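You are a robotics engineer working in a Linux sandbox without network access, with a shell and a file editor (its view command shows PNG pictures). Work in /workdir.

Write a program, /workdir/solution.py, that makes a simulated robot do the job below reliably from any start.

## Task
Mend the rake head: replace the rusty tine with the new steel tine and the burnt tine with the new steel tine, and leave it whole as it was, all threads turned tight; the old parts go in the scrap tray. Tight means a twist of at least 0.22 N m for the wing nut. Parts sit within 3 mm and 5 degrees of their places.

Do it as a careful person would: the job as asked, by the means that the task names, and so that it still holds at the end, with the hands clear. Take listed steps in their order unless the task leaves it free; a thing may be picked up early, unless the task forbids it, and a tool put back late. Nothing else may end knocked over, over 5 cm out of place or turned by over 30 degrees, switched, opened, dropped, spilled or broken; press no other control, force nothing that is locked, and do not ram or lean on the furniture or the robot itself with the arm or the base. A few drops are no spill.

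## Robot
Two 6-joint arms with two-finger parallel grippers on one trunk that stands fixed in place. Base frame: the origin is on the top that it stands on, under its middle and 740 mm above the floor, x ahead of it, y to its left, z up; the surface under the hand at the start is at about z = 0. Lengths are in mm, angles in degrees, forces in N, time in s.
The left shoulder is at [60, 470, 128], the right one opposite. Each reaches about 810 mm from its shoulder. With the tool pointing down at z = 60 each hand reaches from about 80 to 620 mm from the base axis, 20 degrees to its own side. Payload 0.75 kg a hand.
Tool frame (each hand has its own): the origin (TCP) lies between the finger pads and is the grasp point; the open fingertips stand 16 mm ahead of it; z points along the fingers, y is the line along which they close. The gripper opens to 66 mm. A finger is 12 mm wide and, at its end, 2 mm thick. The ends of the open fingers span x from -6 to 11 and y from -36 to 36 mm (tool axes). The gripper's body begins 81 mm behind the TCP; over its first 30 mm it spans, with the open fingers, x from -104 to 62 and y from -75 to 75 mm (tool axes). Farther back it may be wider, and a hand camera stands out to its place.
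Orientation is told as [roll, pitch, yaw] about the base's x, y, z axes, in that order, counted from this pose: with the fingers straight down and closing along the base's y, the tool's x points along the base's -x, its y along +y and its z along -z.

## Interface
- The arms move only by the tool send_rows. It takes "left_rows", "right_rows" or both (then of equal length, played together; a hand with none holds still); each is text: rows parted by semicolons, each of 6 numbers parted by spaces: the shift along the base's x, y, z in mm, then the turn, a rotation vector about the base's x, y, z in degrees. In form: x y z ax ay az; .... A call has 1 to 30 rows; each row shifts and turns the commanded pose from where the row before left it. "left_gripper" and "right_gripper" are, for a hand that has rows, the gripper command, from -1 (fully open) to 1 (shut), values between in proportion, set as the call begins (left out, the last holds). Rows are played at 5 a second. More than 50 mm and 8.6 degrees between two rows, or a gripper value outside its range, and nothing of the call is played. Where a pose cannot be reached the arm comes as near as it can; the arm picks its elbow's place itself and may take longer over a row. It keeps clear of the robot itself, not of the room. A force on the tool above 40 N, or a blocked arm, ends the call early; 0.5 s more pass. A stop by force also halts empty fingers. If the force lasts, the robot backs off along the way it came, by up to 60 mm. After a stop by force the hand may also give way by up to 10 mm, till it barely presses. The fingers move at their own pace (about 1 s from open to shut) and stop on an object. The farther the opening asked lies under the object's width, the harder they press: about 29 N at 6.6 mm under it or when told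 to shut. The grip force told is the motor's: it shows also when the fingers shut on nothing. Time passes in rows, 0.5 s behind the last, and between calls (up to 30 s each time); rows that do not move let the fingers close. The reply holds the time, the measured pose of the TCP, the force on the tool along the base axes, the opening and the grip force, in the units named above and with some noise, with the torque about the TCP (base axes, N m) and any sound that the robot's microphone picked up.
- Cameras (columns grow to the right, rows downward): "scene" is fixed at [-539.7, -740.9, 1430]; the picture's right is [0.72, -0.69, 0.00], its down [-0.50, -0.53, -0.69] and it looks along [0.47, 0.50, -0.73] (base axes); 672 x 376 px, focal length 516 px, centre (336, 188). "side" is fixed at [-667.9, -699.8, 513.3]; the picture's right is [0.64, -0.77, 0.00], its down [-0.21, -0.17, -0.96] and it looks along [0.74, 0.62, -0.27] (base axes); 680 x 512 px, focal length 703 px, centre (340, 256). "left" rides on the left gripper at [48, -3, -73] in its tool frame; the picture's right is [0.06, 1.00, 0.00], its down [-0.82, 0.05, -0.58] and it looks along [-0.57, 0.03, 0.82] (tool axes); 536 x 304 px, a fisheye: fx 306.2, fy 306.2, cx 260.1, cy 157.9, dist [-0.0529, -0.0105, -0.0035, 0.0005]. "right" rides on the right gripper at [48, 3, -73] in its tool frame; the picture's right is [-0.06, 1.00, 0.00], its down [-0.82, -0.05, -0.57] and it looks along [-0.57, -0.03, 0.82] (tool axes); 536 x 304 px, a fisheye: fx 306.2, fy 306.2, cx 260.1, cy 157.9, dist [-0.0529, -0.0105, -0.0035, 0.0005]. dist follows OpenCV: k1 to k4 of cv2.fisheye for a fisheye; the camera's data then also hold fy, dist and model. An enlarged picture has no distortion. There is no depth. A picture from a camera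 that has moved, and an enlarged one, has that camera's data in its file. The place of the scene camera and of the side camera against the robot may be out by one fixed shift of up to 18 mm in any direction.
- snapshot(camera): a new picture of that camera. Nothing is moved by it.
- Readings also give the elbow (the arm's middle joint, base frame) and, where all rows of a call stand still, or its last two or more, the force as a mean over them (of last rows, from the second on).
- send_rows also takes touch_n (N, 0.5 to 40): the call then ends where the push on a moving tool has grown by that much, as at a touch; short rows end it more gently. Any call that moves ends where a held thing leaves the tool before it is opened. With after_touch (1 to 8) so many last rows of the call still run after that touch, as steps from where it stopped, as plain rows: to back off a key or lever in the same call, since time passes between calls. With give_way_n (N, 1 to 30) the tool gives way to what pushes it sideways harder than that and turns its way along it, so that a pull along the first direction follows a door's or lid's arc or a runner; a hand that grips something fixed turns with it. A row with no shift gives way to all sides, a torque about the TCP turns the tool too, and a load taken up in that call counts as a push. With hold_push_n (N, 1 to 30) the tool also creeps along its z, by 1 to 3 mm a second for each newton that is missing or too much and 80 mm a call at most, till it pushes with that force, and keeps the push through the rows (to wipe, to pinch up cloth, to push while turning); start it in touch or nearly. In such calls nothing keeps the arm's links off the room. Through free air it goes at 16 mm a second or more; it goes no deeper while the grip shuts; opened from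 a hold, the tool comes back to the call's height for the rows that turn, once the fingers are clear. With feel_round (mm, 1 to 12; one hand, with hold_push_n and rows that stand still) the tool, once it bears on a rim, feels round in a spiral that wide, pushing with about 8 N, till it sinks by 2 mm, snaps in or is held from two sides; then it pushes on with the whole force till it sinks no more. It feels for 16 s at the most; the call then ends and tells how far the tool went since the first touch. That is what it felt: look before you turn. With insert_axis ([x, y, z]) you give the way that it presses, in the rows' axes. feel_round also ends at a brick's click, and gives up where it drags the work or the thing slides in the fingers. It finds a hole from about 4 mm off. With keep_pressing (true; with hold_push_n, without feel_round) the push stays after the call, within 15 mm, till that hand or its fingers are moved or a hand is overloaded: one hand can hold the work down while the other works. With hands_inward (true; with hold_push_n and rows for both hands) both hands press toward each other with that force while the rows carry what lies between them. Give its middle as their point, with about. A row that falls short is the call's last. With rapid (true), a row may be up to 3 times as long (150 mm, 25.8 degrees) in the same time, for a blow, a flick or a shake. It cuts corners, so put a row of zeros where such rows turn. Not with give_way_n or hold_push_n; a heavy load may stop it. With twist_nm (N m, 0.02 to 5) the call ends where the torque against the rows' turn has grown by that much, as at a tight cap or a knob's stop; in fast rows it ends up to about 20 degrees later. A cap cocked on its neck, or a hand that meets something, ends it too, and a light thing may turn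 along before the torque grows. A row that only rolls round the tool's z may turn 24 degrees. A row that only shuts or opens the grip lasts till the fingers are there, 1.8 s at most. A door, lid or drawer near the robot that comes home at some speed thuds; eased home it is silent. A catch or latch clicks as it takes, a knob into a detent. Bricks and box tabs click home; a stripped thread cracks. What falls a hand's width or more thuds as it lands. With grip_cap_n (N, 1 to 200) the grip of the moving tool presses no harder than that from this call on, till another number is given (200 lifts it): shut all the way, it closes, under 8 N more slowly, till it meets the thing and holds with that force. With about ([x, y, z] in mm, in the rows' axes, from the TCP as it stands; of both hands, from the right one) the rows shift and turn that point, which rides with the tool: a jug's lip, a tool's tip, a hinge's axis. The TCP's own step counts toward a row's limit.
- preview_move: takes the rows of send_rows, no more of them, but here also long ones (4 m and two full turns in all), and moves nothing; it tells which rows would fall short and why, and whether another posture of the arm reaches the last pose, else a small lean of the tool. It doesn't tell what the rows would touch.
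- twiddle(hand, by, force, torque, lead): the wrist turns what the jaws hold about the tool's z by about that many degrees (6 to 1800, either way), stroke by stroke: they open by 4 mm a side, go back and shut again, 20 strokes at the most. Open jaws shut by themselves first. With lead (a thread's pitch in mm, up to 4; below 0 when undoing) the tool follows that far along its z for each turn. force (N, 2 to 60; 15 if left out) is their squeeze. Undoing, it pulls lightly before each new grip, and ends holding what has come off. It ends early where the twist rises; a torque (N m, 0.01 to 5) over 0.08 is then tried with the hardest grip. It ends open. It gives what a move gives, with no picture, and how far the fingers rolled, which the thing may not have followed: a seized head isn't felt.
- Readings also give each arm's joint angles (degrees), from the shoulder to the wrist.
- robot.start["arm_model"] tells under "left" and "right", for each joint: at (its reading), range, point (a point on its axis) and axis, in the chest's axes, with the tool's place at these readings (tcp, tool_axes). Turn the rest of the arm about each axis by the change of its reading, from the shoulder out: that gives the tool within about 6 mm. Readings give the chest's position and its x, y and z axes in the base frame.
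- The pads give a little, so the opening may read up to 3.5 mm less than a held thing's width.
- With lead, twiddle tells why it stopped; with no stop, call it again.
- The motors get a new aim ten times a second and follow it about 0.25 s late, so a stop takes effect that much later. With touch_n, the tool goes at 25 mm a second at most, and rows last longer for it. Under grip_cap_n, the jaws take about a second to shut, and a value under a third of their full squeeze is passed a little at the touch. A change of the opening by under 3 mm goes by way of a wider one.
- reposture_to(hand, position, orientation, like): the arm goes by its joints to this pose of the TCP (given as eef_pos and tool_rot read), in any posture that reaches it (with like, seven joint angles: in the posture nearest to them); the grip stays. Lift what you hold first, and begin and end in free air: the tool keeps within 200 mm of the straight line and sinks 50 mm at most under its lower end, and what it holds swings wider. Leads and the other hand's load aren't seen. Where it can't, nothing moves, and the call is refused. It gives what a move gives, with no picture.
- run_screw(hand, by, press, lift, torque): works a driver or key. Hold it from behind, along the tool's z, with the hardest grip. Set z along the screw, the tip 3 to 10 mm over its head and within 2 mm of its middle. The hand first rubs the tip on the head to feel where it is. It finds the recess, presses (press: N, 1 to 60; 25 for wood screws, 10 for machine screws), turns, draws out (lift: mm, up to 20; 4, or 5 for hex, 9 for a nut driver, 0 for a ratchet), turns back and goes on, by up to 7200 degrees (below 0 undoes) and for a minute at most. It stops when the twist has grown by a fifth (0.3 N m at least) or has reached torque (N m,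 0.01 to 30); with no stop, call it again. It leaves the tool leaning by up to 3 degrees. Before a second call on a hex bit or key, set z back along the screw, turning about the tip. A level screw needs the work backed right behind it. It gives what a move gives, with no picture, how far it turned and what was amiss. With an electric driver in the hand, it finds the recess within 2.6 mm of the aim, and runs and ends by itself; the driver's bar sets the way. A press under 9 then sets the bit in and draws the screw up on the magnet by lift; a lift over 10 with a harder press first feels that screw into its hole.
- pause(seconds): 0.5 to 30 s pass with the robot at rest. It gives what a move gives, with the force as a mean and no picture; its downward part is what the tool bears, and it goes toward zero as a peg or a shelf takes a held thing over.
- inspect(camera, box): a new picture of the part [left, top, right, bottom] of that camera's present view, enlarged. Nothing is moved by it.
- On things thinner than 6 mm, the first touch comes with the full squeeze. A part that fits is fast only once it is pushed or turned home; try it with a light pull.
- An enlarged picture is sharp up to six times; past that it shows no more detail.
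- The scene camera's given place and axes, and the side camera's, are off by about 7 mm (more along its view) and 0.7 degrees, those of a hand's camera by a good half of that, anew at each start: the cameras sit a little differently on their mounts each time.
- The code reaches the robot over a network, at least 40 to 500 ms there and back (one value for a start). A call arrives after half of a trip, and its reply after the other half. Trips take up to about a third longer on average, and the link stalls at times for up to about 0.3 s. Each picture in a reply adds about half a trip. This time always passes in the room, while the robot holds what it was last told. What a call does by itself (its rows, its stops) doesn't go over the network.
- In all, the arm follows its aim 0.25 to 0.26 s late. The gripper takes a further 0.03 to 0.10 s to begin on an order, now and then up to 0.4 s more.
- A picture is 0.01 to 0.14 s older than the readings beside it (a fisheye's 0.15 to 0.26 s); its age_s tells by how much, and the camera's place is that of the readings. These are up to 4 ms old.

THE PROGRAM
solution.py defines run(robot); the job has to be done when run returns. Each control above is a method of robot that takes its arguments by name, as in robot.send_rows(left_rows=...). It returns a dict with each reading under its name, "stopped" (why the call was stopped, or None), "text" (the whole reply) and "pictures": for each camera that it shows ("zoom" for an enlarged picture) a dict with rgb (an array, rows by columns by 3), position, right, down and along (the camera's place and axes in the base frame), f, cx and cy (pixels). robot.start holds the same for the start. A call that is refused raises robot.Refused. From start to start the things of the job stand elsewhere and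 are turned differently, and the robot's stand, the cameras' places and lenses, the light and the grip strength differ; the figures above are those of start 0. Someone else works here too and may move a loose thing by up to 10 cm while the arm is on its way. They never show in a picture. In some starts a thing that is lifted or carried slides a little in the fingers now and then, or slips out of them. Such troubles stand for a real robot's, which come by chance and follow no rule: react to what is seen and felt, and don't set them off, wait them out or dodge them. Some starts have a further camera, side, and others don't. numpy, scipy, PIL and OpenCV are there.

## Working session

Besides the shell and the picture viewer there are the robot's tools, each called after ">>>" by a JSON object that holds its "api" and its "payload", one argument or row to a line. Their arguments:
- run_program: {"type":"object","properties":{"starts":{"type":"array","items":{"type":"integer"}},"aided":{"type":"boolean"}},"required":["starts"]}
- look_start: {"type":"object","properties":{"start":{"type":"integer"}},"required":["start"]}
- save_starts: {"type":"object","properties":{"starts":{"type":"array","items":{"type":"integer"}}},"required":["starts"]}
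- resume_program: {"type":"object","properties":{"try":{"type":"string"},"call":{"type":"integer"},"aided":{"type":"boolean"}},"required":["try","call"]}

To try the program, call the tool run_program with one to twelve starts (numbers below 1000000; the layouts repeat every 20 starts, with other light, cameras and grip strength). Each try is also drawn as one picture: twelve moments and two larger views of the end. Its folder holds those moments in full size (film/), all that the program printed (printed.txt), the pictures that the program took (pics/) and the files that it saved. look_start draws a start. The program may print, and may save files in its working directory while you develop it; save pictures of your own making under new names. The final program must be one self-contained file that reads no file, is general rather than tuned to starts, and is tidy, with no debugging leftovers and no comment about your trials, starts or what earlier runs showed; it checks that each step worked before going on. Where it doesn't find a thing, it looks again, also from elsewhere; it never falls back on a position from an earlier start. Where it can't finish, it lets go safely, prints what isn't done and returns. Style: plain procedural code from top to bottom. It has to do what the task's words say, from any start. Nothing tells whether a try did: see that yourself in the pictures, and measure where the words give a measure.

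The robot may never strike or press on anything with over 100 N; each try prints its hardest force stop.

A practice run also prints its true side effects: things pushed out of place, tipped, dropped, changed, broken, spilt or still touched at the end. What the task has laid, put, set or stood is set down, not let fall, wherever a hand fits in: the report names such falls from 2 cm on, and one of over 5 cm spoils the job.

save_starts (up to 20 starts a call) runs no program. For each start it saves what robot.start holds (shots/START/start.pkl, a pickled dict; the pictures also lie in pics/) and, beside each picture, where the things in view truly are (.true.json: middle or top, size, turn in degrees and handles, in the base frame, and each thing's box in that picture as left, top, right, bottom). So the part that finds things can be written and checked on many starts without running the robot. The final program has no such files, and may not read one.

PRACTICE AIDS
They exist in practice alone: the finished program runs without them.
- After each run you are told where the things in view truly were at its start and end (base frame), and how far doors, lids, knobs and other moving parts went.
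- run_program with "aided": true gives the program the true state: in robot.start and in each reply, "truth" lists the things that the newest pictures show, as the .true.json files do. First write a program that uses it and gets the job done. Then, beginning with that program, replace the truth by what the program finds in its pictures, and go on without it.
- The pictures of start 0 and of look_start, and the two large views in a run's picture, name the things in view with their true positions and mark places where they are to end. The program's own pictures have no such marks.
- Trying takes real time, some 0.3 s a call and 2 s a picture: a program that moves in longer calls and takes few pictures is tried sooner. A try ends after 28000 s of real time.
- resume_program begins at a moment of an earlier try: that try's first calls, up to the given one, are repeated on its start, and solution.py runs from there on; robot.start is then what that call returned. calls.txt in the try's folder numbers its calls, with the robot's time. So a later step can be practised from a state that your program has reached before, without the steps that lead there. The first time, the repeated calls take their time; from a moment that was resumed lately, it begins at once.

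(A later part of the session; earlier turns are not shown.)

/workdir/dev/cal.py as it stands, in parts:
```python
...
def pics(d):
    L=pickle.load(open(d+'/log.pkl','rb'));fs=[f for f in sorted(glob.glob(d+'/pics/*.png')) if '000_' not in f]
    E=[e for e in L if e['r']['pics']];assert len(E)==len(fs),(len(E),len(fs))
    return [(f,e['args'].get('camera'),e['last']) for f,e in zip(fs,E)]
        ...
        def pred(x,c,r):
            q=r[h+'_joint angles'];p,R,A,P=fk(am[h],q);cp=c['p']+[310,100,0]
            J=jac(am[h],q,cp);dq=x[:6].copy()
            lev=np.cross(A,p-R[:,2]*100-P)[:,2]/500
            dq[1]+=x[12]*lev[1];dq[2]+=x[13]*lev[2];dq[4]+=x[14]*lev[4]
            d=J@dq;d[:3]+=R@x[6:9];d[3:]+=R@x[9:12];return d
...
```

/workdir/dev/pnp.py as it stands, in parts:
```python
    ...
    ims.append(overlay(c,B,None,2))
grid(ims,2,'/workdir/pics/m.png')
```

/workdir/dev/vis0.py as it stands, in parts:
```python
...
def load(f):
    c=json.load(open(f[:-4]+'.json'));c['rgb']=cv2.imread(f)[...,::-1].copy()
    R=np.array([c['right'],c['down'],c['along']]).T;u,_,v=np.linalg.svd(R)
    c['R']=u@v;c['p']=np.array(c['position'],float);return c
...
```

```bash
mkdir -p /workdir/src && cd /workdir/src && cat > a_base.py <<'EOF'
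"""Mends the rake head: wing nuts off, keeper strip off, two tines changed, strip on, nuts tight.

Lengths are in mm, angles in degrees, poses are 4 x 4 matrices in the base frame. One Kalman filter
holds the errors of the joint readings, the cameras' mounts and the poses of all things. It is fed
by the edges that the hand cameras see, and every move is made in its corrected coordinates.
"""
import cv2
import numpy as np
from scipy.linalg import block_diag
from scipy.ndimage import gaussian_filter1d
from scipy.spatial.transform import Rotation

HANDS = ('left', 'right')
JOINTS = [0, 1, 3, 4, 5, 6]
RAD = np.pi / 180
UP = np.array([0., 0., 1.])
DOWN = np.diag([-1., 1., -1.])

WORLD = {}  # the robot, its last reading, and the filter's state and covariance
ARM = {}    # for each hand: its model, angles, commanded pose and friction
THING = {}  # for each thing: its shape, what carries it, its pose on that, its slot in the state


# ---------------------------------------------------------------- geometry

def rot(vector):
    return cv2.Rodrigues(np.asarray(vector, float) * RAD)[0]


def rotvec(rotation):
    return Rotation.from_matrix(rotation).as_rotvec(degrees=True)


def frame(position=(0, 0, 0), rotation=np.eye(3)):
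    pose = np.eye(4)
    pose[:3, :3], pose[:3, 3] = rotation, position
    return pose


def apply(pose, points):
    return np.asarray(points, float) @ pose[:3, :3].T + pose[:3, 3]


def inverse(pose):
    return frame(-pose[:3, 3] @ pose[:3, :3], pose[:3, :3].T)


def skew(v):
    return np.array([[0, -v[2], v[1]], [v[2], 0, -v[0]], [-v[1], v[0], 0]])


def norm(vectors):
    return np.linalg.norm(vectors, axis=-1)


def unit(vectors):
    return vectors / (norm(vectors)[..., None] + 1e-9)


def squared_up(rotation):
    u, _, v = np.linalg.svd(rotation)
    return u @ v


def yaw_of(pose):
    """The heading of a pose, read from its y axis so that it suits things and hands alike."""
    return np.arctan2(-pose[0, 1], pose[1, 1]) / RAD


def tilt_of(pose):
    return np.arccos(np.clip(pose[2, 2], -1, 1)) / RAD


def upright(position, yaw=0.):
    return frame(position, rot(UP * yaw))


def raised(pose, height):
    return frame(UP * height) @ pose


def gap(pose, goal):
    """The shift and the turn that lead from a pose to a goal."""
    return np.r_[goal[:3, 3] - pose[:3, 3], rotvec(goal[:3, :3] @ pose[:3, :3].T)]


EOF
cat > b_model.py <<'EOF'
# ---------------------------------------------------------------- the arms and the filter

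JOINT_OFFSET = [1.5, 1.5, 1.5, 2.5, 2.5, 4]  # spread of each reading's fixed error
JOINT_FLEX = [0, .8, .8, .4, .5, 0]          # ... of its error under the arm's weight
JOINT_DRIFT = [.1, .12, .15, .2, .2, .25]    # ... of what changes from posture to posture
JOINT_PLAY = [.1, .05, .05, .1, .1, .15]     # ... of what changes with the way it last turned


def kinematics(hand, angles):
    """The tool's pose at these angles, and the twist that one degree of each joint gives."""
    arm, pose, twists = ARM[hand], np.eye(4), []
    for axis, point, angle in zip(arm['axes'], arm['points'], angles - arm['zero']):
        direction, turn = pose[:3, :3] @ axis, rot(axis * angle)
        twists.append([*skew(apply(pose, point)) @ direction * RAD, *direction])
        pose = pose @ frame(point - turn @ point, turn)
    return pose @ arm['tool'], np.array(twists).T


def jacobian(twists, point):
    return np.vstack([twists[:3] - skew(point) @ twists[3:] * RAD, twists[3:]])


def angles_for(hand, goal, angles):
    """The joint angles near the given ones that put the tool at the goal, or None."""
    for _ in range(25):
        pose, twists = kinematics(hand, angles)
        error = gap(pose, goal)
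        if np.abs(error).max() < .005:
            return angles
        step = np.linalg.lstsq(jacobian(twists, pose[:3, 3]), error, rcond=None)[0]
        angles = angles + step * min(1, 15 / np.abs(step).max())
    return None


def levers(hand, angles):
    """How hard the hand's weight turns each joint, as a share of the most it can."""
    pose, twists = kinematics(hand, angles)
    return jacobian(twists, apply(pose, (0, 0, -100)))[2] / RAD / 500


def misreading(hand, angles):
    """The matrix that turns an arm's part of the state into the errors of its joint readings."""
    return np.hstack([np.eye(6), np.eye(6), np.diag(levers(hand, angles)), np.diag(ARM[hand]['heading'])])


def joint_errors(hand, angles):
    return misreading(hand, angles) @ WORLD['state'][ARM[hand]['slot']]


def new_slot(spread):
    start = len(WORLD['state'])
    WORLD['state'] = np.r_[WORLD['state'], np.zeros(len(spread))]
    WORLD['cov'] = block_diag(WORLD['cov'], np.diag(np.square(spread)))
    return np.arange(start, start + len(spread))


def note(name, shape, on, pose, spread):
    """Notes a thing afresh at a pose on its carrier (None: the table), known to within a spread."""
    slot = THING[name]['slot'] if name in THING and 'slot' in THING[name] else new_slot(np.zeros(6))
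    WORLD['state'][slot] = WORLD['cov'][slot] = WORLD['cov'][:, slot] = 0
    THING[name] = dict(shape=shape, on=on, pose=pose, slot=slot)
    loosen(name, spread)


def loosen(name, spread):
    slot = THING[name]['slot']
    WORLD['cov'][slot, slot] += np.square(spread)


def hand_over(name, on, spread):
    """Lets another carrier take a thing where it is now."""
    note(name, THING[name]['shape'], on, inverse(pose_of(on)) @ pose_of(name), spread)


def locate(name):
    """The true pose of a hand or a thing, and the twist that each number of the state gives it."""
    state = WORLD['state']
    if name is None:
        return np.eye(4), np.zeros((6, len(state)))
    if name in HANDS:
        arm, effect = ARM[name], np.zeros((6, len(state)))
        matrix = misreading(name, arm['angles'])
        pose, twists = kinematics(name, arm['angles'] + matrix @ state[arm['slot']])
        effect[:, arm['slot']] = twists @ matrix
        return pose, effect
    thing = THING[name]
    pose, effect = locate(thing['on'])
    offset = state[thing['slot']]
    pose = pose @ thing['pose'] @ frame(offset[:3], rot(offset[3:]))
    turn = pose[:3, :3]
    effect[:, thing['slot']] += np.block([[turn, skew(pose[:3, 3]) @ turn * RAD], [0 * turn, turn]])
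    return pose, effect


def pose_of(name):
    return locate(name)[0]


def set_read_pose(hand, pose, guess):
    """Takes in a new reading of a tool's pose; the farther it went, the less its drift is known."""
    arm = ARM[hand]
    angles = angles_for(hand, pose, guess)
    angles = guess if angles is None else angles
    moved = angles - arm['angles']
    arm['heading'] = np.clip(arm['heading'] + moved / .15, -1, 1)
    kept, slot = np.exp(-norm(moved * [1, 1, 1, .5, .5, .1]) / 60), arm['slot'][:6]
    WORLD['state'][slot] *= kept
    WORLD['cov'][slot] *= kept
    WORLD['cov'][:, slot] *= kept
    WORLD['cov'][slot, slot] += (1 - kept ** 2) * np.square(JOINT_DRIFT)
    arm['angles'] = angles


def read_pose(reading, hand):
    turn = Rotation.from_euler('xyz', reading[hand + '_tool_rot'], degrees=True).as_matrix()
    return frame(reading[hand + '_eef_pos'], turn @ DOWN)


def camera_pose(picture):
    return frame(picture['position'], squared_up(np.column_stack([picture[k] for k in ('right', 'down', 'along')])))


def reading_of(hand, name):
    return WORLD['reading'][hand + '_' + name]


def set_up(robot):
    start = robot.start
    WORLD.update(robot=robot, reading=start, state=np.zeros(0), cov=np.zeros((0, 0)))
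    ARM.clear()
    THING.clear()
    chest = frame(start['chest position'], squared_up(np.transpose(start['chest axes'])))
    for hand in HANDS:
        model, pose, picture = start['arm_model'][hand], read_pose(start, hand), start['pictures'][hand]
        axes, points, zero, limits = (np.array(model[k], float)[JOINTS] for k in ('axis', 'point', 'at', 'range'))
        ARM[hand] = dict(
            axes=unit(axes) @ chest[:3, :3].T, points=apply(chest, points), zero=zero, limits=limits,
            tool=chest @ frame(model['tcp'], squared_up(np.transpose(model['tool_axes']))),
            angles=zero, heading=np.zeros(6), lags=[], lens=lens_of(picture),
            command=frame(pose[:3, 3], DOWN if tilt_of(pose) > 176 and abs(yaw_of(pose)) < 2 else pose[:3, :3]),
            slot=new_slot(JOINT_DRIFT + JOINT_OFFSET + JOINT_FLEX + JOINT_PLAY))
        mount = inverse(pose) @ camera_pose(picture)
        note(hand + ' mount', None, hand, frame(mount[:3, 3]), [3, 3, 4, .5, .5, .5])
        note(hand + ' camera', None, hand + ' mount', frame(rotation=mount[:3, :3]), np.zeros(6))
        ARM[hand]['mount'] = mount


EOF
cat > c_sight.py <<'EOF'
# ---------------------------------------------------------------- pictures

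def lens_of(picture):
    return dict(f=picture['f'], centre=np.array([picture['cx'], picture['cy']]) - .5, dist=picture.get('dist'),
                size=np.array(picture['rgb'].shape[1::-1]))


def fisheye(angle, k):
    s = angle * angle
    return 1 + s * (k[0] + s * (k[1] + s * (k[2] + s * k[3])))


def project(view, points):
    q = apply(inverse(view['pose']), points)
    if view['dist'] is None:
        scale = 1 / np.maximum(q[..., 2], 1e-3)
    else:
        radius = norm(q[..., :2]) + 1e-9
        angle = np.arctan2(radius, q[..., 2])
        scale = np.where(angle < 1.35, angle * fisheye(angle, view['dist']), 100) / radius
    return q[..., :2] * (scale * view['f'])[..., None] + view['centre']


def rays(view, pixels):
    plane = (pixels - view['centre']) / view['f']
    if view['dist'] is not None:
        radius = angle = norm(plane) + 1e-9
        for _ in range(6):
            angle = np.minimum(radius / fisheye(angle, view['dist']), 1.5)
        plane = plane * (np.tan(angle) / radius)[..., None]
    return unit(np.concatenate([plane, np.ones_like(plane[..., :1])], -1)) @ view['pose'][:3, :3].T


def sample(image, pixels):
    """The image at a two-dimensional array of pixel places; zero outside of it."""
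    return cv2.remap(image, np.clip(pixels, -9, 9999).astype(np.float32), None, cv2.INTER_LINEAR)


def chroma(rgb):
    level = np.log(rgb + 6)
    return level[..., ::2] - level[..., 1:2]


def view_of(hand, picture):
    set_read_pose(hand, camera_pose(picture) @ inverse(ARM[hand]['mount']), ARM[hand]['angles'])
    return dict(lens_of(picture), hand=hand, rgb=picture['rgb'].astype(np.float32), pose=pose_of(hand + ' camera'))


def take(hand, around=None, width=170):
    """A new picture from a hand: the whole view, or so many pixels round a point, enlarged."""
    if around is None:
        return view_of(hand, WORLD['robot'].snapshot(camera=hand)['pictures'][hand])
    lens = dict(ARM[hand]['lens'], pose=pose_of(hand + ' camera'))
    corner = np.clip(project(lens, around) - width / 2, 0, lens['size'] - width).astype(int).tolist()
    box = corner + [corner[0] + width, corner[1] + width]
    return view_of(hand, WORLD['robot'].inspect(camera=hand, box=box)['pictures']['zoom'])


# ---------------------------------------------------------------- fitting the shapes to their edges

def solids():
    """The boxes of all things, each lot with the transform that leads into its frame."""
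    return {name: (inverse(pose_of(name)), thing['shape']['boxes'])
            for name, thing in THING.items() if thing['shape'] and len(thing['shape']['boxes'])}


def cast(bodies, origin, directions):
    """How far each ray goes among the bodies, and the colour that it meets."""
    reach = np.where(directions[:, 2] < -1e-3, -origin[2] / np.minimum(directions[:, 2], -1e-3), np.inf)
    colour = np.where(reach < 900, TABLE, UNKNOWN)
    for into, boxes in bodies:
        local = (directions @ into[:3, :3].T + 1e-9)[:, None]
        low, high = ((boxes[:, k::2] - apply(into, origin)) / local for k in (1, 2))
        enter, leave = np.minimum(low, high).max(-1), np.maximum(low, high).min(-1)
        hits = np.where((leave > enter) & (enter > 0), enter, np.inf)
        colour = np.where(hits.min(1) < reach, boxes[hits.argmin(1), 0].astype(int), colour)
        reach = np.minimum(reach, hits.min(1))
    return reach, colour


def visible_edges(view, name, bodies):
    """The edge samples of a thing that should show, with the change of colour expected across each."""
    pose, eye = pose_of(name), view['pose'][:3, 3]
    edges = THING[name]['shape']['edges']
    local, along, brightness = edges[:, :3], edges[:, 3:6] @ pose[:3, :3].T, edges[:, 6]
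    points = apply(pose, local)
    pixels, distance = project(view, points), norm(points - eye)
    tangent = project(view, points + along / 2) - pixels
    keep = (pixels > 4).all(1) & (pixels < view['size'] - 5).all(1) & (norm(tangent) > .1 * view['f'] / distance)
    local, points, pixels, distance, brightness, tangent = (
        a[keep] for a in (local, points, pixels, distance, brightness, unit(tangent)))
    normal = tangent[:, ::-1] * [1, -1]
    others = [body for other, body in bodies.items() if other != name]
    by_colour = brightness == 0
    keep = cast(others, eye, unit(points - eye))[0] > distance - .5
    keep &= ~by_colour | (cast(bodies.values(), eye, unit(points - eye))[0] > distance - .3)
    far_a, a, b, far_b = (cast(bodies.values(), eye, rays(view, pixels + normal * s))[1] for s in (-3, -.3, .3, 3))
    keep &= ~by_colour | ((a != b) & (a != UNKNOWN) & (b != UNKNOWN) & (a == far_a) & (b == far_b))
    change = np.column_stack([brightness, (CHROMA[b] - CHROMA[a]) * by_colour[:, None]])
    return [a[keep] for a in (local, pixels, tangent, normal, change)]


def match_edges(view, pixels, tangent, normal, change, reach):
    """Where each edge really lies, sought along its normal, and whether it was found."""
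    steps = np.arange(-np.ceil(reach.max()) - 5, np.ceil(reach.max()) + 5.1, .5)
    line = pixels[:, None] + steps[None, :, None] * normal[:, None]
    profile = sum(sample(view['rgb'], line + k * tangent[:, None]) for k in (-1, 0, 1)) / 3
    smooth = gaussian_filter1d(profile, 1.5, axis=1)
    feature = np.concatenate([np.log(smooth.mean(-1, keepdims=True) + 20), chroma(smooth)], -1)
    rise, way = feature[:, 8:] - feature[:, :-8], unit(change)
    strength = (rise * way[:, None]).sum(-1) - .7 * np.abs(np.cross(rise, way[:, None])[..., 0])
    strength = strength / norm(change)[:, None]
    score = np.tanh(strength) * np.exp(-.3 * (steps[4:-4] / reach[:, None]) ** 2)
    best = np.where(np.abs(steps[4:-4]) <= reach[:, None], score, -1).argmax(1).clip(2, len(steps) - 11)
    rows = np.arange(len(best))
    window = profile[rows[:, None], best[:, None] + np.arange(-2, 11)]
    a, b = window[:, :2].mean(1), window[:, -2:].mean(1)
    by_colour = change[:, 0] == 0
    axis = np.where(by_colour[:, None], unit(unit(b) - unit(a)), change[:, :1] / np.abs(change[:, :1] + 1e-9) / 1.7)
    contrast = ((b - a) * axis).sum(1)
    share = (((window - a[:, None]) * axis[:, None]).sum(-1) / np.maximum(contrast, 1e-3)[:, None]).clip(-.1, 1.1)
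    offset = steps[best + 4] + (.5 - share.mean(1)) * 6.5
    found = (strength[rows, best] > .3) & (contrast > 4) & (~by_colour | (np.minimum(a.max(1), b.max(1)) > 35))
    return pixels + normal * offset[:, None], found


def linearise(view, name, local, normal):
    """The pixels of a thing's points, and how each number of the state moves them along the normals."""
    view['pose'], camera_effect = locate(view['hand'] + ' camera')
    pose, effect = locate(name)
    points = apply(pose, local)
    pixels = project(view, points)
    slope = np.column_stack([((project(view, points + step / 100) - pixels) * normal).sum(1) * 100
                             for step in np.eye(3)])
    return pixels, np.hstack([slope, np.cross(points, slope) * RAD]) @ (effect - camera_effect), norm(slope)


def update(prior, slopes, errors, weights):
    """One step of the iterated Kalman filter; returns the covariance that would follow."""
    cov, information = WORLD['cov'], (slopes.T * weights) @ slopes
    cov = np.linalg.solve(np.eye(len(cov)) + cov @ information, cov)
    WORLD['state'] = prior + cov @ ((slopes.T * weights) @ (errors + slopes @ (WORLD['state'] - prior)))
    return (cov + cov.T) / 2


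def fit(view, names, needed=()):
    """Fits the named things to a picture. It is undone unless the needed ones were seen well."""
    prior, cov, share = WORLD['state'].copy(), WORLD['cov'], {}
    for narrowing in (1, .6, .35, .2, .1, 0):
        view['pose'], bodies, matches = pose_of(view['hand'] + ' camera'), solids(), {}
        for name in names:
            local, pixels, tangent, normal, change = visible_edges(view, name, bodies)
            if len(local) >= 8:
                slopes = linearise(view, name, local, normal)[1]
                spread = np.sqrt(((slopes @ WORLD['cov']) * slopes).sum(1).clip(0))
                reach = 3 + narrowing * np.minimum(3 * spread, 45)
                seen, found = match_edges(view, pixels, tangent, normal, change, reach)
                matches[name] = local, normal, seen, found, reach
        for softness in (2, 4, 7) if matches else ():
            parts = []
            for name, (local, normal, seen, found, reach) in matches.items():
                pixels, slopes, scale = linearise(view, name, local, normal)
                error, noise = ((seen - pixels) * normal).sum(1), np.hypot(.4, .15 * scale)
                width = np.maximum(reach / softness, 1.5 * noise)
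                parts.append((slopes, error, found / (1 + (error / width) ** 2) ** 2 / (2 * width) ** 2))
                share[name] = np.mean(found & (np.abs(error) < 2 * noise))
            cov = update(prior, *(np.concatenate(part) for part in zip(*parts)))
    view.update(share=share, matches=matches)
    good = bool(matches) and all(name in matches and share[name] > THING[name]['shape']['share'] for name in needed)
    WORLD.update(dict(cov=cov) if good else dict(state=prior))
    view['pose'] = pose_of(view['hand'] + ' camera')
    return good


EOF
cat > ../dev/off.py <<'EOF'
"offline helpers: load the program's parts and old pictures"
import sys,glob,json,pickle,types,time
for _f in sorted(glob.glob('/workdir/src/[a-y]*.py')): exec(compile(open(_f).read(),_f,'exec'))
np.set_printoptions(suppress=True,linewidth=200,precision=2)
def loadpic(f):
    c=json.load(open(f[:-4]+'.json'));c['rgb']=cv2.imread(f)[...,::-1].copy();return c
def begin(st):
    s=pickle.load(open(f'/workdir/shots/{st}/start.pkl','rb'));set_up(types.SimpleNamespace(start=s));return s
def oldpics(d):
    L=pickle.load(open(d+'/log.pkl','rb'));fs=[f for f in sorted(glob.glob(d+'/pics/*.png')) if '000_' not in f]
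    E=[e for e in L if e['r']['pics']];assert len(E)==len(fs),(len(E),len(fs))
    return [(f,e['args'].get('camera'),e['last']) for f,e in zip(fs,E)]
def oldview(f,h,r):
    WORLD['reading']=r;set_read_pose(h,read_pose(r,h),np.array(r[h+'_joint angles'])[JOINTS]);return view_of(h,loadpic(f))
def ortho(v,T,z,half,step=.1,gain=1.3):
    g=np.arange(-half,half+1e-6,step);P=np.stack(np.broadcast_arrays(g[:,None],g[None,:],z),-1)
    im=(sample(v['rgb'],project(v,apply(T,P)))*gain).clip(0,255).astype(np.uint8).copy()
    for k in range(-int(half)//5*5,int(half)+1,5):
        i=int(round((k+half)/step))
        if 0<=i<len(g): im[i,::6]=(255,255,0) if k else (255,0,0);im[::6,i]=(255,255,0) if k else (255,0,0)
    return im
def overlay(v,sc=1,names=None):
    im=cv2.resize(v['rgb'].clip(0,255).astype(np.uint8),None,fx=sc,fy=sc,interpolation=cv2.INTER_CUBIC)
    for n,(local,normal,seen,found,reach) in v.get('matches',{}).items():
        px=project(v,apply(pose_of(n),local));e=np.abs(((seen-px)*normal).sum(1))
        for p,f,ee in zip(px,found,e):
            q=np.round((p+.5)*sc-.5).astype(int)
            cv2.rectangle(im,tuple(q.tolist()),tuple((q+(sc>1 or v['dist'] is None)).tolist()),(0,255,0) if f and ee<1.5 else (255,255,0) if f else (255,0,0),-1)
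    return im
def sheet(ims,cols,out,labels=None):
    h=max(i.shape[0] for i in ims);w=max(i.shape[1] for i in ims);W=np.zeros((h*((len(ims)+cols-1)//cols),w*cols,3),np.uint8)
    for k,i in enumerate(ims):
        i=i.copy()
        if labels: cv2.putText(i,str(labels[k]),(2,12),0,.42,(255,255,0),1,cv2.LINE_AA)
        W[k//cols*h:k//cols*h+i.shape[0],k%cols*w:k%cols*w+i.shape[1]]=i
    cv2.imwrite('/workdir/pics/'+out,W[...,::-1])
EOF
cat > a_shapes.py <<'EOF'
# ---------------------------------------------------------------- the shapes of the things

TABLE, GREEN, TAN, BROWN, RED, UNKNOWN = range(6)
CHROMA = np.array([[-.22, .22], [-.38, -.2], [.2, -.42], [.42, -.5], [.75, -.05], [0, 0]])  # log R/G, log B/G
BRIGHT, DARK = -.35, .5  # the step in log brightness from the inside of an outline to its outside

STUDS = (-160, 0, 160)
TINE_HOLES = range(-180, 181, 40)
BEAM_TOP, STRIP_SEAT, NUT_SEAT, STUD_TOP = 108, 120, 134, 148
TINE_LENGTH, HEAD_HEIGHT, HEAD_WIDTH = 97, 12, 13
STRIP_WIDTH, STRIP_HEIGHT, NUT_SPAN, PITCH = 30, 14, 40, 1.25


def outline(corners, brightness, spacing=1.2):
    """Edge samples (point, direction, step in brightness) along a line of corners."""
    rows = []
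    for a, b in zip(np.array(corners[:-1], float), np.array(corners[1:], float)):
        count = max(1, round(norm(b - a) / spacing))
        rows += [[*a + (b - a) * (i + .5) / count, *unit(b - a), brightness] for i in range(count)]
    return rows


def circle(x, y, z, radius, brightness):
    return outline([(x + radius * np.cos(a), y - radius * np.sin(a), z) for a in np.linspace(0, 2 * np.pi, 25)],
                   brightness, 9)


def rectangle(x0, x1, y0, y1, z):
    return [(x0, y0, z), (x0, y1, z), (x1, y1, z), (x1, y0, z), (x0, y0, z)]


def mirrored(boxes):
    return [box for k, x0, x1, y0, y1, z0, z1 in boxes
            for box in ((k, x0, x1, y0, y1, z0, z1), (k, x0, x1, -y1, -y0, z0, z1))]


def shape(boxes, outlines=(), share=.3):
    """Boxes are (colour, x0, x1, y0, y1, z0, z1); share is how much of the edges a good fit finds."""
    edges = list(outlines)
    for colour, x0, x1, y0, y1, z0, z1 in boxes:
        if colour != UNKNOWN:
            for corners in [rectangle(x0, x1, y0, y1, z) for z in (z0, z1)] + [
                    [(x, y, z0), (x, y, z1)] for x in (x0, x1) for y in (y0, y1)]:
                edges += outline(corners, 0, 3.5)
    return dict(boxes=np.array(boxes, float), edges=np.array(edges, float), share=share)


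STAND = shape([(BROWN, -45, 45, -250, 250, 0, 12), (BROWN, 45, 154, -25, 25, 0, 12),
               (UNKNOWN, 126, 156, -27, 27, 12, 100)]
              + mirrored([(BROWN, -34.6, 34.6, 197.4, 235.3, 12, 80), (BROWN, -34.6, -21, 197.4, 235.3, 80, 99.6),
                          (BROWN, 21, 34.6, 197.4, 235.3, 80, 99.6), (BROWN, -21, 21, 221, 235.3, 80, 99.6)]))
RAKE = shape([(TAN, -20, 20, -220, 220, 80, BEAM_TOP), (UNKNOWN, 20, 152, -14, 14, 80, BEAM_TOP)]
             + [(UNKNOWN, -4, 4, y - 4, y + 4, BEAM_TOP, STUD_TOP) for y in STUDS]
             + [(UNKNOWN, -6.5, 6.5, y - 6.5, y + 6.5, BEAM_TOP, STRIP_SEAT - .1) for y in TINE_HOLES]
             + [(UNKNOWN, -4, 4, y - 4, y + 4, 23, 80) for y in TINE_HOLES])
STRIP = shape([(GREEN, -15, 15, -205, 205, 0, STRIP_HEIGHT)])
NUT = shape([(UNKNOWN, -8.5, 8.5, -8.5, 8.5, 0, 10), (UNKNOWN, -2.2, 2.2, -20, 20, 1, 21)],
            circle(0, 0, 10, 4.8, DARK) + outline(rectangle(-2.15, 2.15, 11.3, 16.7, 21), BRIGHT)
            + outline(rectangle(-2.15, 2.15, -16.7, -11.3, 21), BRIGHT))


def fingers(opening):
    """The outline of the dark fingertips as the hand's own camera sees it."""
    rows = []
    for side in (-1, 1):
        y = opening / 2 - .19
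        for corners in ([(8.5, y, 16), (-1.07, y, 16.1), (-12.26, y + 3.2, -14)], [(12.8, y + 10.7, -4), (8.5, y + 2.95, 16)]):
            rows += outline([(x, side * y, z) for x, y, z in corners], -side * DARK, 1.5)[1:-1]
    return shape([], rows)


EOF
cat > ../dev/t1.py <<'EOF'
from off import *
begin(0)
note('stand',STAND,None,upright((310,100,0)),[0,0,0,0,0,0]);note('rake',RAKE,'stand',frame(),[1,1,.1,0,0,.1]);note('strip',STRIP,'rake',frame((0,0,120)),[.4,.4,.1,0,0,.1])
for y in STUDS: note('nut%d'%y,NUT,'rake',frame((0,y,134)),[.3,.3,.3,0,0,3])
ims=[];lab=[];orth=[]
for d in('004','006'):
  for f,h,r in oldpics(f'../runs/{d}_start0'):
    if h not in HANDS or (d=='006' and int(f.split('/')[-1][:3])>40): continue
    t=time.time();v=oldview(f,h,r);p0=pose_of(h)
    note('fingers',fingers(r[h+'_gripper_width']),h,frame(),np.zeros(6))
    ok=fit(v,['stand','rake','strip','fingers']+['nut%d'%y for y in STUDS])
    print(d,f[-14:-4],ok,gap(p0,pose_of(h)),{k:round(float(s),2) for k,s in v['share'].items()},round(time.time()-t,1))
    if 'zoom' in f: ims.append(overlay(v));lab.append(f[-14:-4])
    if f.endswith(('016_zoom.png','038_zoom.png')): orth+=[ortho(v,pose_of('nut-160'),z,22) for z in(10,14,21)]
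for h in HANDS: print(WORLD['state'][ARM[h]['slot']].reshape(4,6),WORLD['state'][THING[h+' mount']['slot']])
print([WORLD['state'][THING[n]['slot']] for n in('rake','strip','nut-160')])
sheet([ims[i] for i in(2,4,5,8)],2,'a.png');sheet(orth,3,'b.png')
EOF
cd ../dev && python3 t1.py
```

```text
004 /002_right True [-5.39  9.29  1.45  2.34 -0.15 -0.51] {'stand': 0.75, 'rake': 0.81, 'strip': 0.75, 'fingers': 0.94, 'nut-160': 0.79, 'nut0': 0.02, 'nut160': 0.14} 1.0
004 /004_right True [-1.46 -0.44  0.07 -0.05 -0.14  0.26] {'stand': 0.78, 'rake': 0.65, 'strip': 0.31, 'fingers': 0.81, 'nut-160': 0.47, 'nut0': 0.11} 0.8
004 /007_right True [-1.87 -1.33 -1.64 -0.15  0.04  0.79] {'stand': 0.75, 'rake': 0.25, 'strip': 0.0, 'fingers': 0.92, 'nut-160': 0.15, 'nut0': 0.23} 1.0
004 s/008_zoom True [ 0.54  0.13  0.61  0.02  0.   -0.1 ] {'stand': 0.58, 'rake': 0.32, 'fingers': 0.99, 'nut-160': 0.8} 0.6
004 /010_right True [ 0.26 -0.93 -0.48 -0.25  0.15 -0.02] {'stand': 0.7, 'rake': 0.5, 'fingers': 0.96, 'nut-160': 0.14, 'nut0': 0.0} 0.7
004 s/011_zoom True [ 0.01  0.11  0.31 -0.01  0.    0.05] {'stand': 0.0, 'rake': 0.89} 0.2
004 /015_right True [ 1.05 -2.25 -0.24 -0.34 -0.09 -0.41] {'stand': 0.83, 'rake': 0.28, 'strip': 0.8, 'fingers': 0.9, 'nut-160': 0.45, 'nut0': 0.27} 0.7
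004 s/016_zoom True [ 0.11 -0.7   0.65 -0.04 -0.   -0.05] {'stand': 0.84, 'rake': 0.49, 'strip': 0.78, 'nut-160': 0.48} 0.3
004 /019_right True [-1.11 -0.77  1.58  0.16 -0.01  0.04] {'stand': 0.76, 'rake': 0.31, 'strip': 1.0, 'fingers': 1.0, 'nut-160': 0.1} 0.6
004 /021_right True [ 0.4  -0.49  1.    0.1  -0.28 -0.08] {'stand': 0.88, 'rake': 0.88, 'strip': 0.94, 'fingers': 1.0, 'nut-160': 0.43} 0.5
004 s/024_left True [0.96 7.02 0.23 0.95 2.13 4.17] {'stand': 0.6, 'rake': 0.87, 'strip': 0.79, 'fingers': 0.97, 'nut-160': 0.74, 'nut0': 0.61, 'nut160': 0.57} 0.9
004 s/026_left True [-0.17 -0.69 -0.78  0.09  0.38  0.36] {'stand': 0.67, 'rake': 0.17, 'strip': 0.88, 'fingers': 0.96, 'nut-160': 0.28, 'nut0': 0.67} 0.6
004 s/029_left True [ 0.51 -0.41 -1.07 -0.02  0.12  0.06] {'stand': 0.75, 'rake': 0.05, 'strip': 0.96, 'fingers': 0.88, 'nut0': 0.41, 'nut160': 0.84} 0.6
004 s/031_left True [ 1.22 -0.57  0.95 -0.17 -0.32  0.1 ] {'stand': 0.54, 'rake': 0.65, 'strip': 0.63, 'fingers': 0.83} 0.4
004 s/032_zoom True [ 0.05  0.01 -0.01 -0.   -0.   -0.02] {'stand': 0.17, 'fingers': 0.91} 0.2
006 s/003_zoom True [ 0.01  0.   -0.    0.    0.   -0.  ] {'fingers': 1.0} 0.1
006 s/006_zoom True [-0.   -0.    0.01 -0.   -0.   -0.01] {'fingers': 1.0} 0.1
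006 s/008_zoom True [ 0.   -0.   -0.   -0.   -0.   -0.01] {'fingers': 0.95} 0.1
006 s/010_zoom True [ 0.   -0.01  0.   -0.01 -0.   -0.01] {'fingers': 1.0} 0.1
006 /014_right True [ 0.65 -0.45  0.27 -0.03 -0.13 -0.15] {'stand': 0.58, 'rake': 0.94, 'strip': 0.93, 'fingers': 0.82, 'nut-160': 0.53, 'nut0': 0.26} 0.6
006 /016_right True [ 0.63 -0.38 -0.39 -0.04 -0.04 -0.15] {'stand': 0.65, 'rake': 0.97, 'strip': 0.92, 'fingers': 0.87, 'nut-160': 0.6, 'nut0': 0.22} 0.8
006 /026_right True [-0.29  0.06 -0.27  0.01  0.06  0.01] {'stand': 0.64, 'rake': 0.92, 'strip': 0.9, 'fingers': 0.94, 'nut-160': 0.5, 'nut0': 0.39} 0.7
006 /037_right True [ 0.2  -0.12  0.07  0.01 -0.03 -0.04] {'stand': 0.51, 'rake': 0.91, 'strip': 0.71, 'fingers': 0.59, 'nut-160': 0.44} 0.7
006 s/038_zoom True [-0.02 -0.07 -0.11 -0.01  0.02 -0.01] {'strip': 1.0, 'fingers': 0.7, 'nut-160': 0.33} 0.3
[[-0.02  0.02 -0.08  0.08 -0.14  0.06]
 [-1.3   1.26 -1.04  1.68  2.44  3.55]
 [ 0.    0.51  0.16 -0.    0.01  0.  ]
 [-0.02 -0.02  0.   -0.01 -0.01 -0.08]] [ 4.05  0.26 -2.68 -0.29 -0.04 -0.08]
[[-0.04 -0.06  0.07 -0.17 -0.02  0.13]
 [ 0.89 -1.6   1.38  0.39 -2.88  1.37]
 [ 0.   -0.63  0.03 -0.13 -0.04  0.  ]
 [-0.02  0.02 -0.06 -0.01 -0.07 -0.05]] [ 2.45  0.25 -0.58  0.17  0.26  0.03]
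[array([-0.2 , -0.33, -0.14,  0.  ,  0.  ,  0.02]), array([ 0.09,  0.21, -0.04,  0.  ,  0.  , -0.  ]), array([ 0.02,  0.08, -0.07, -0.  ,  0.  ,  0.25])]
```

View /workdir/pics/a.png

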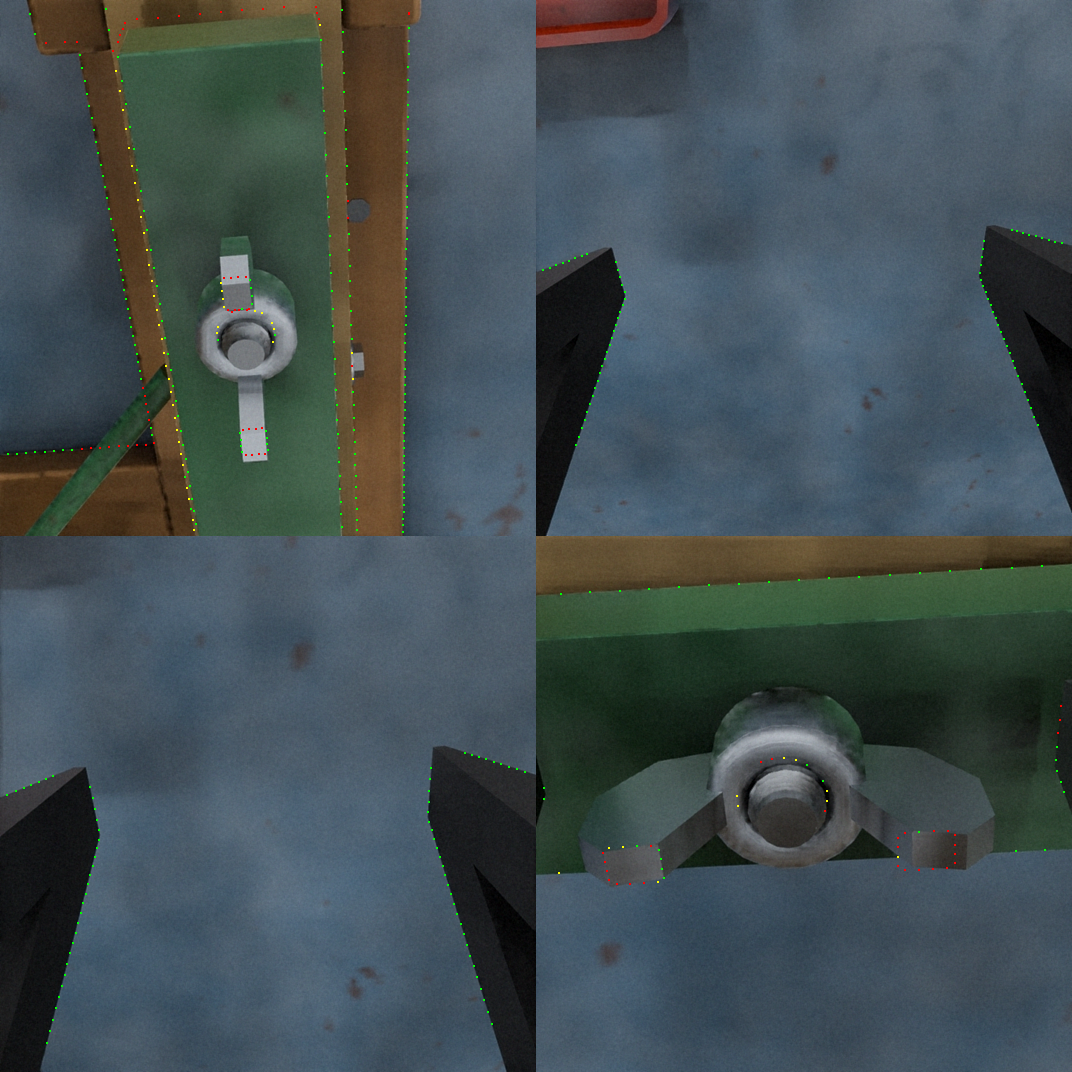

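View /workdir/pics/b.png

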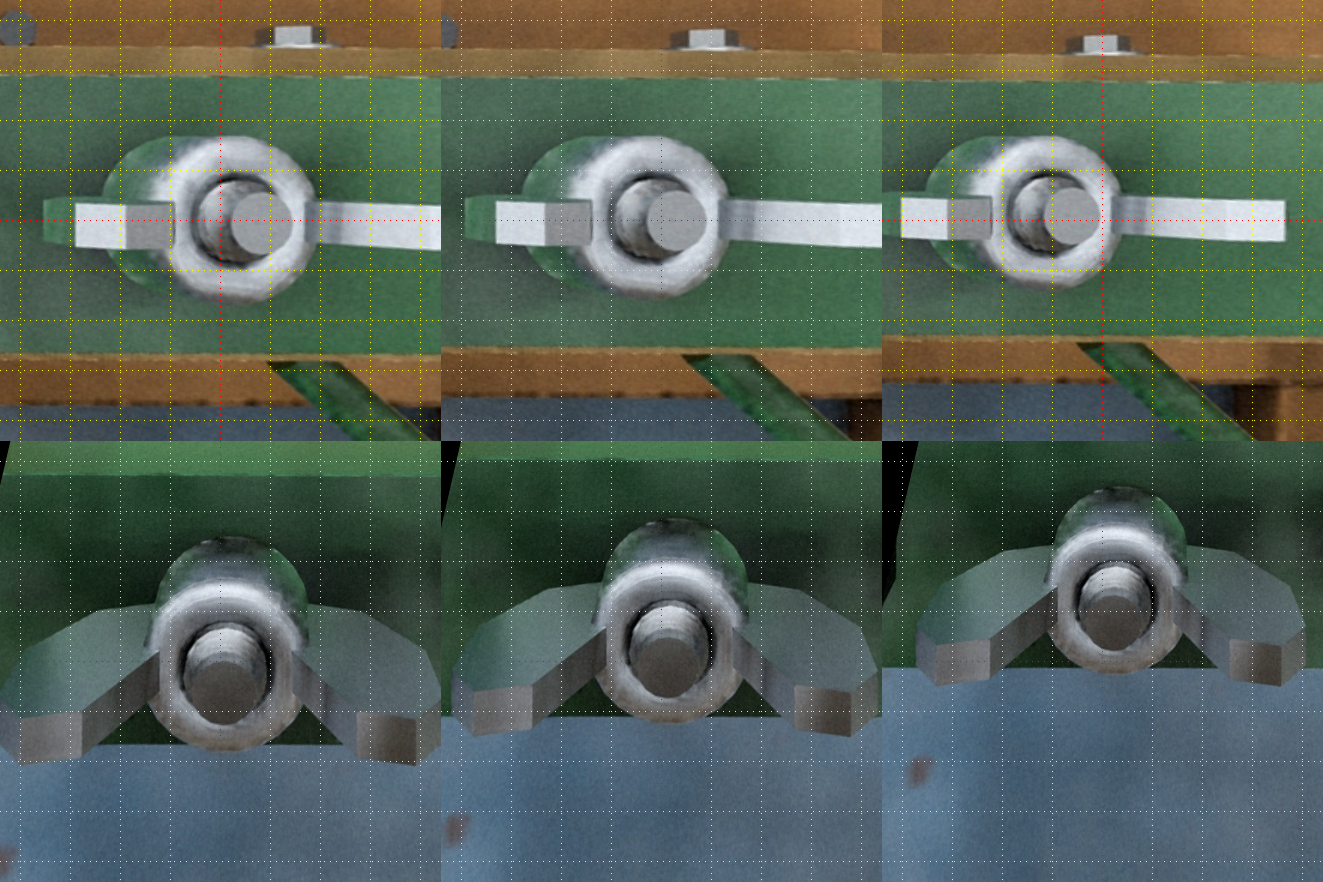

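```bash
cd /workdir/dev && cat >> t1.py <<'EOF'
# wing profile from the close view
T=pose_of('nut-160')@frame((0,.4,11),rot((0,90,0)))
a=ortho(v,T,-2.15,22,step=.05,gain=2)
b=cv2.resize(cv2.imread('../runs/008_start0/pics/080_zoom.png')[...,::-1],None,fx=1.6,fy=1.6)
sheet([a,b],2,'b.png')
EOF
python3 t1.py >/dev/null
```

```text
(no output)
```

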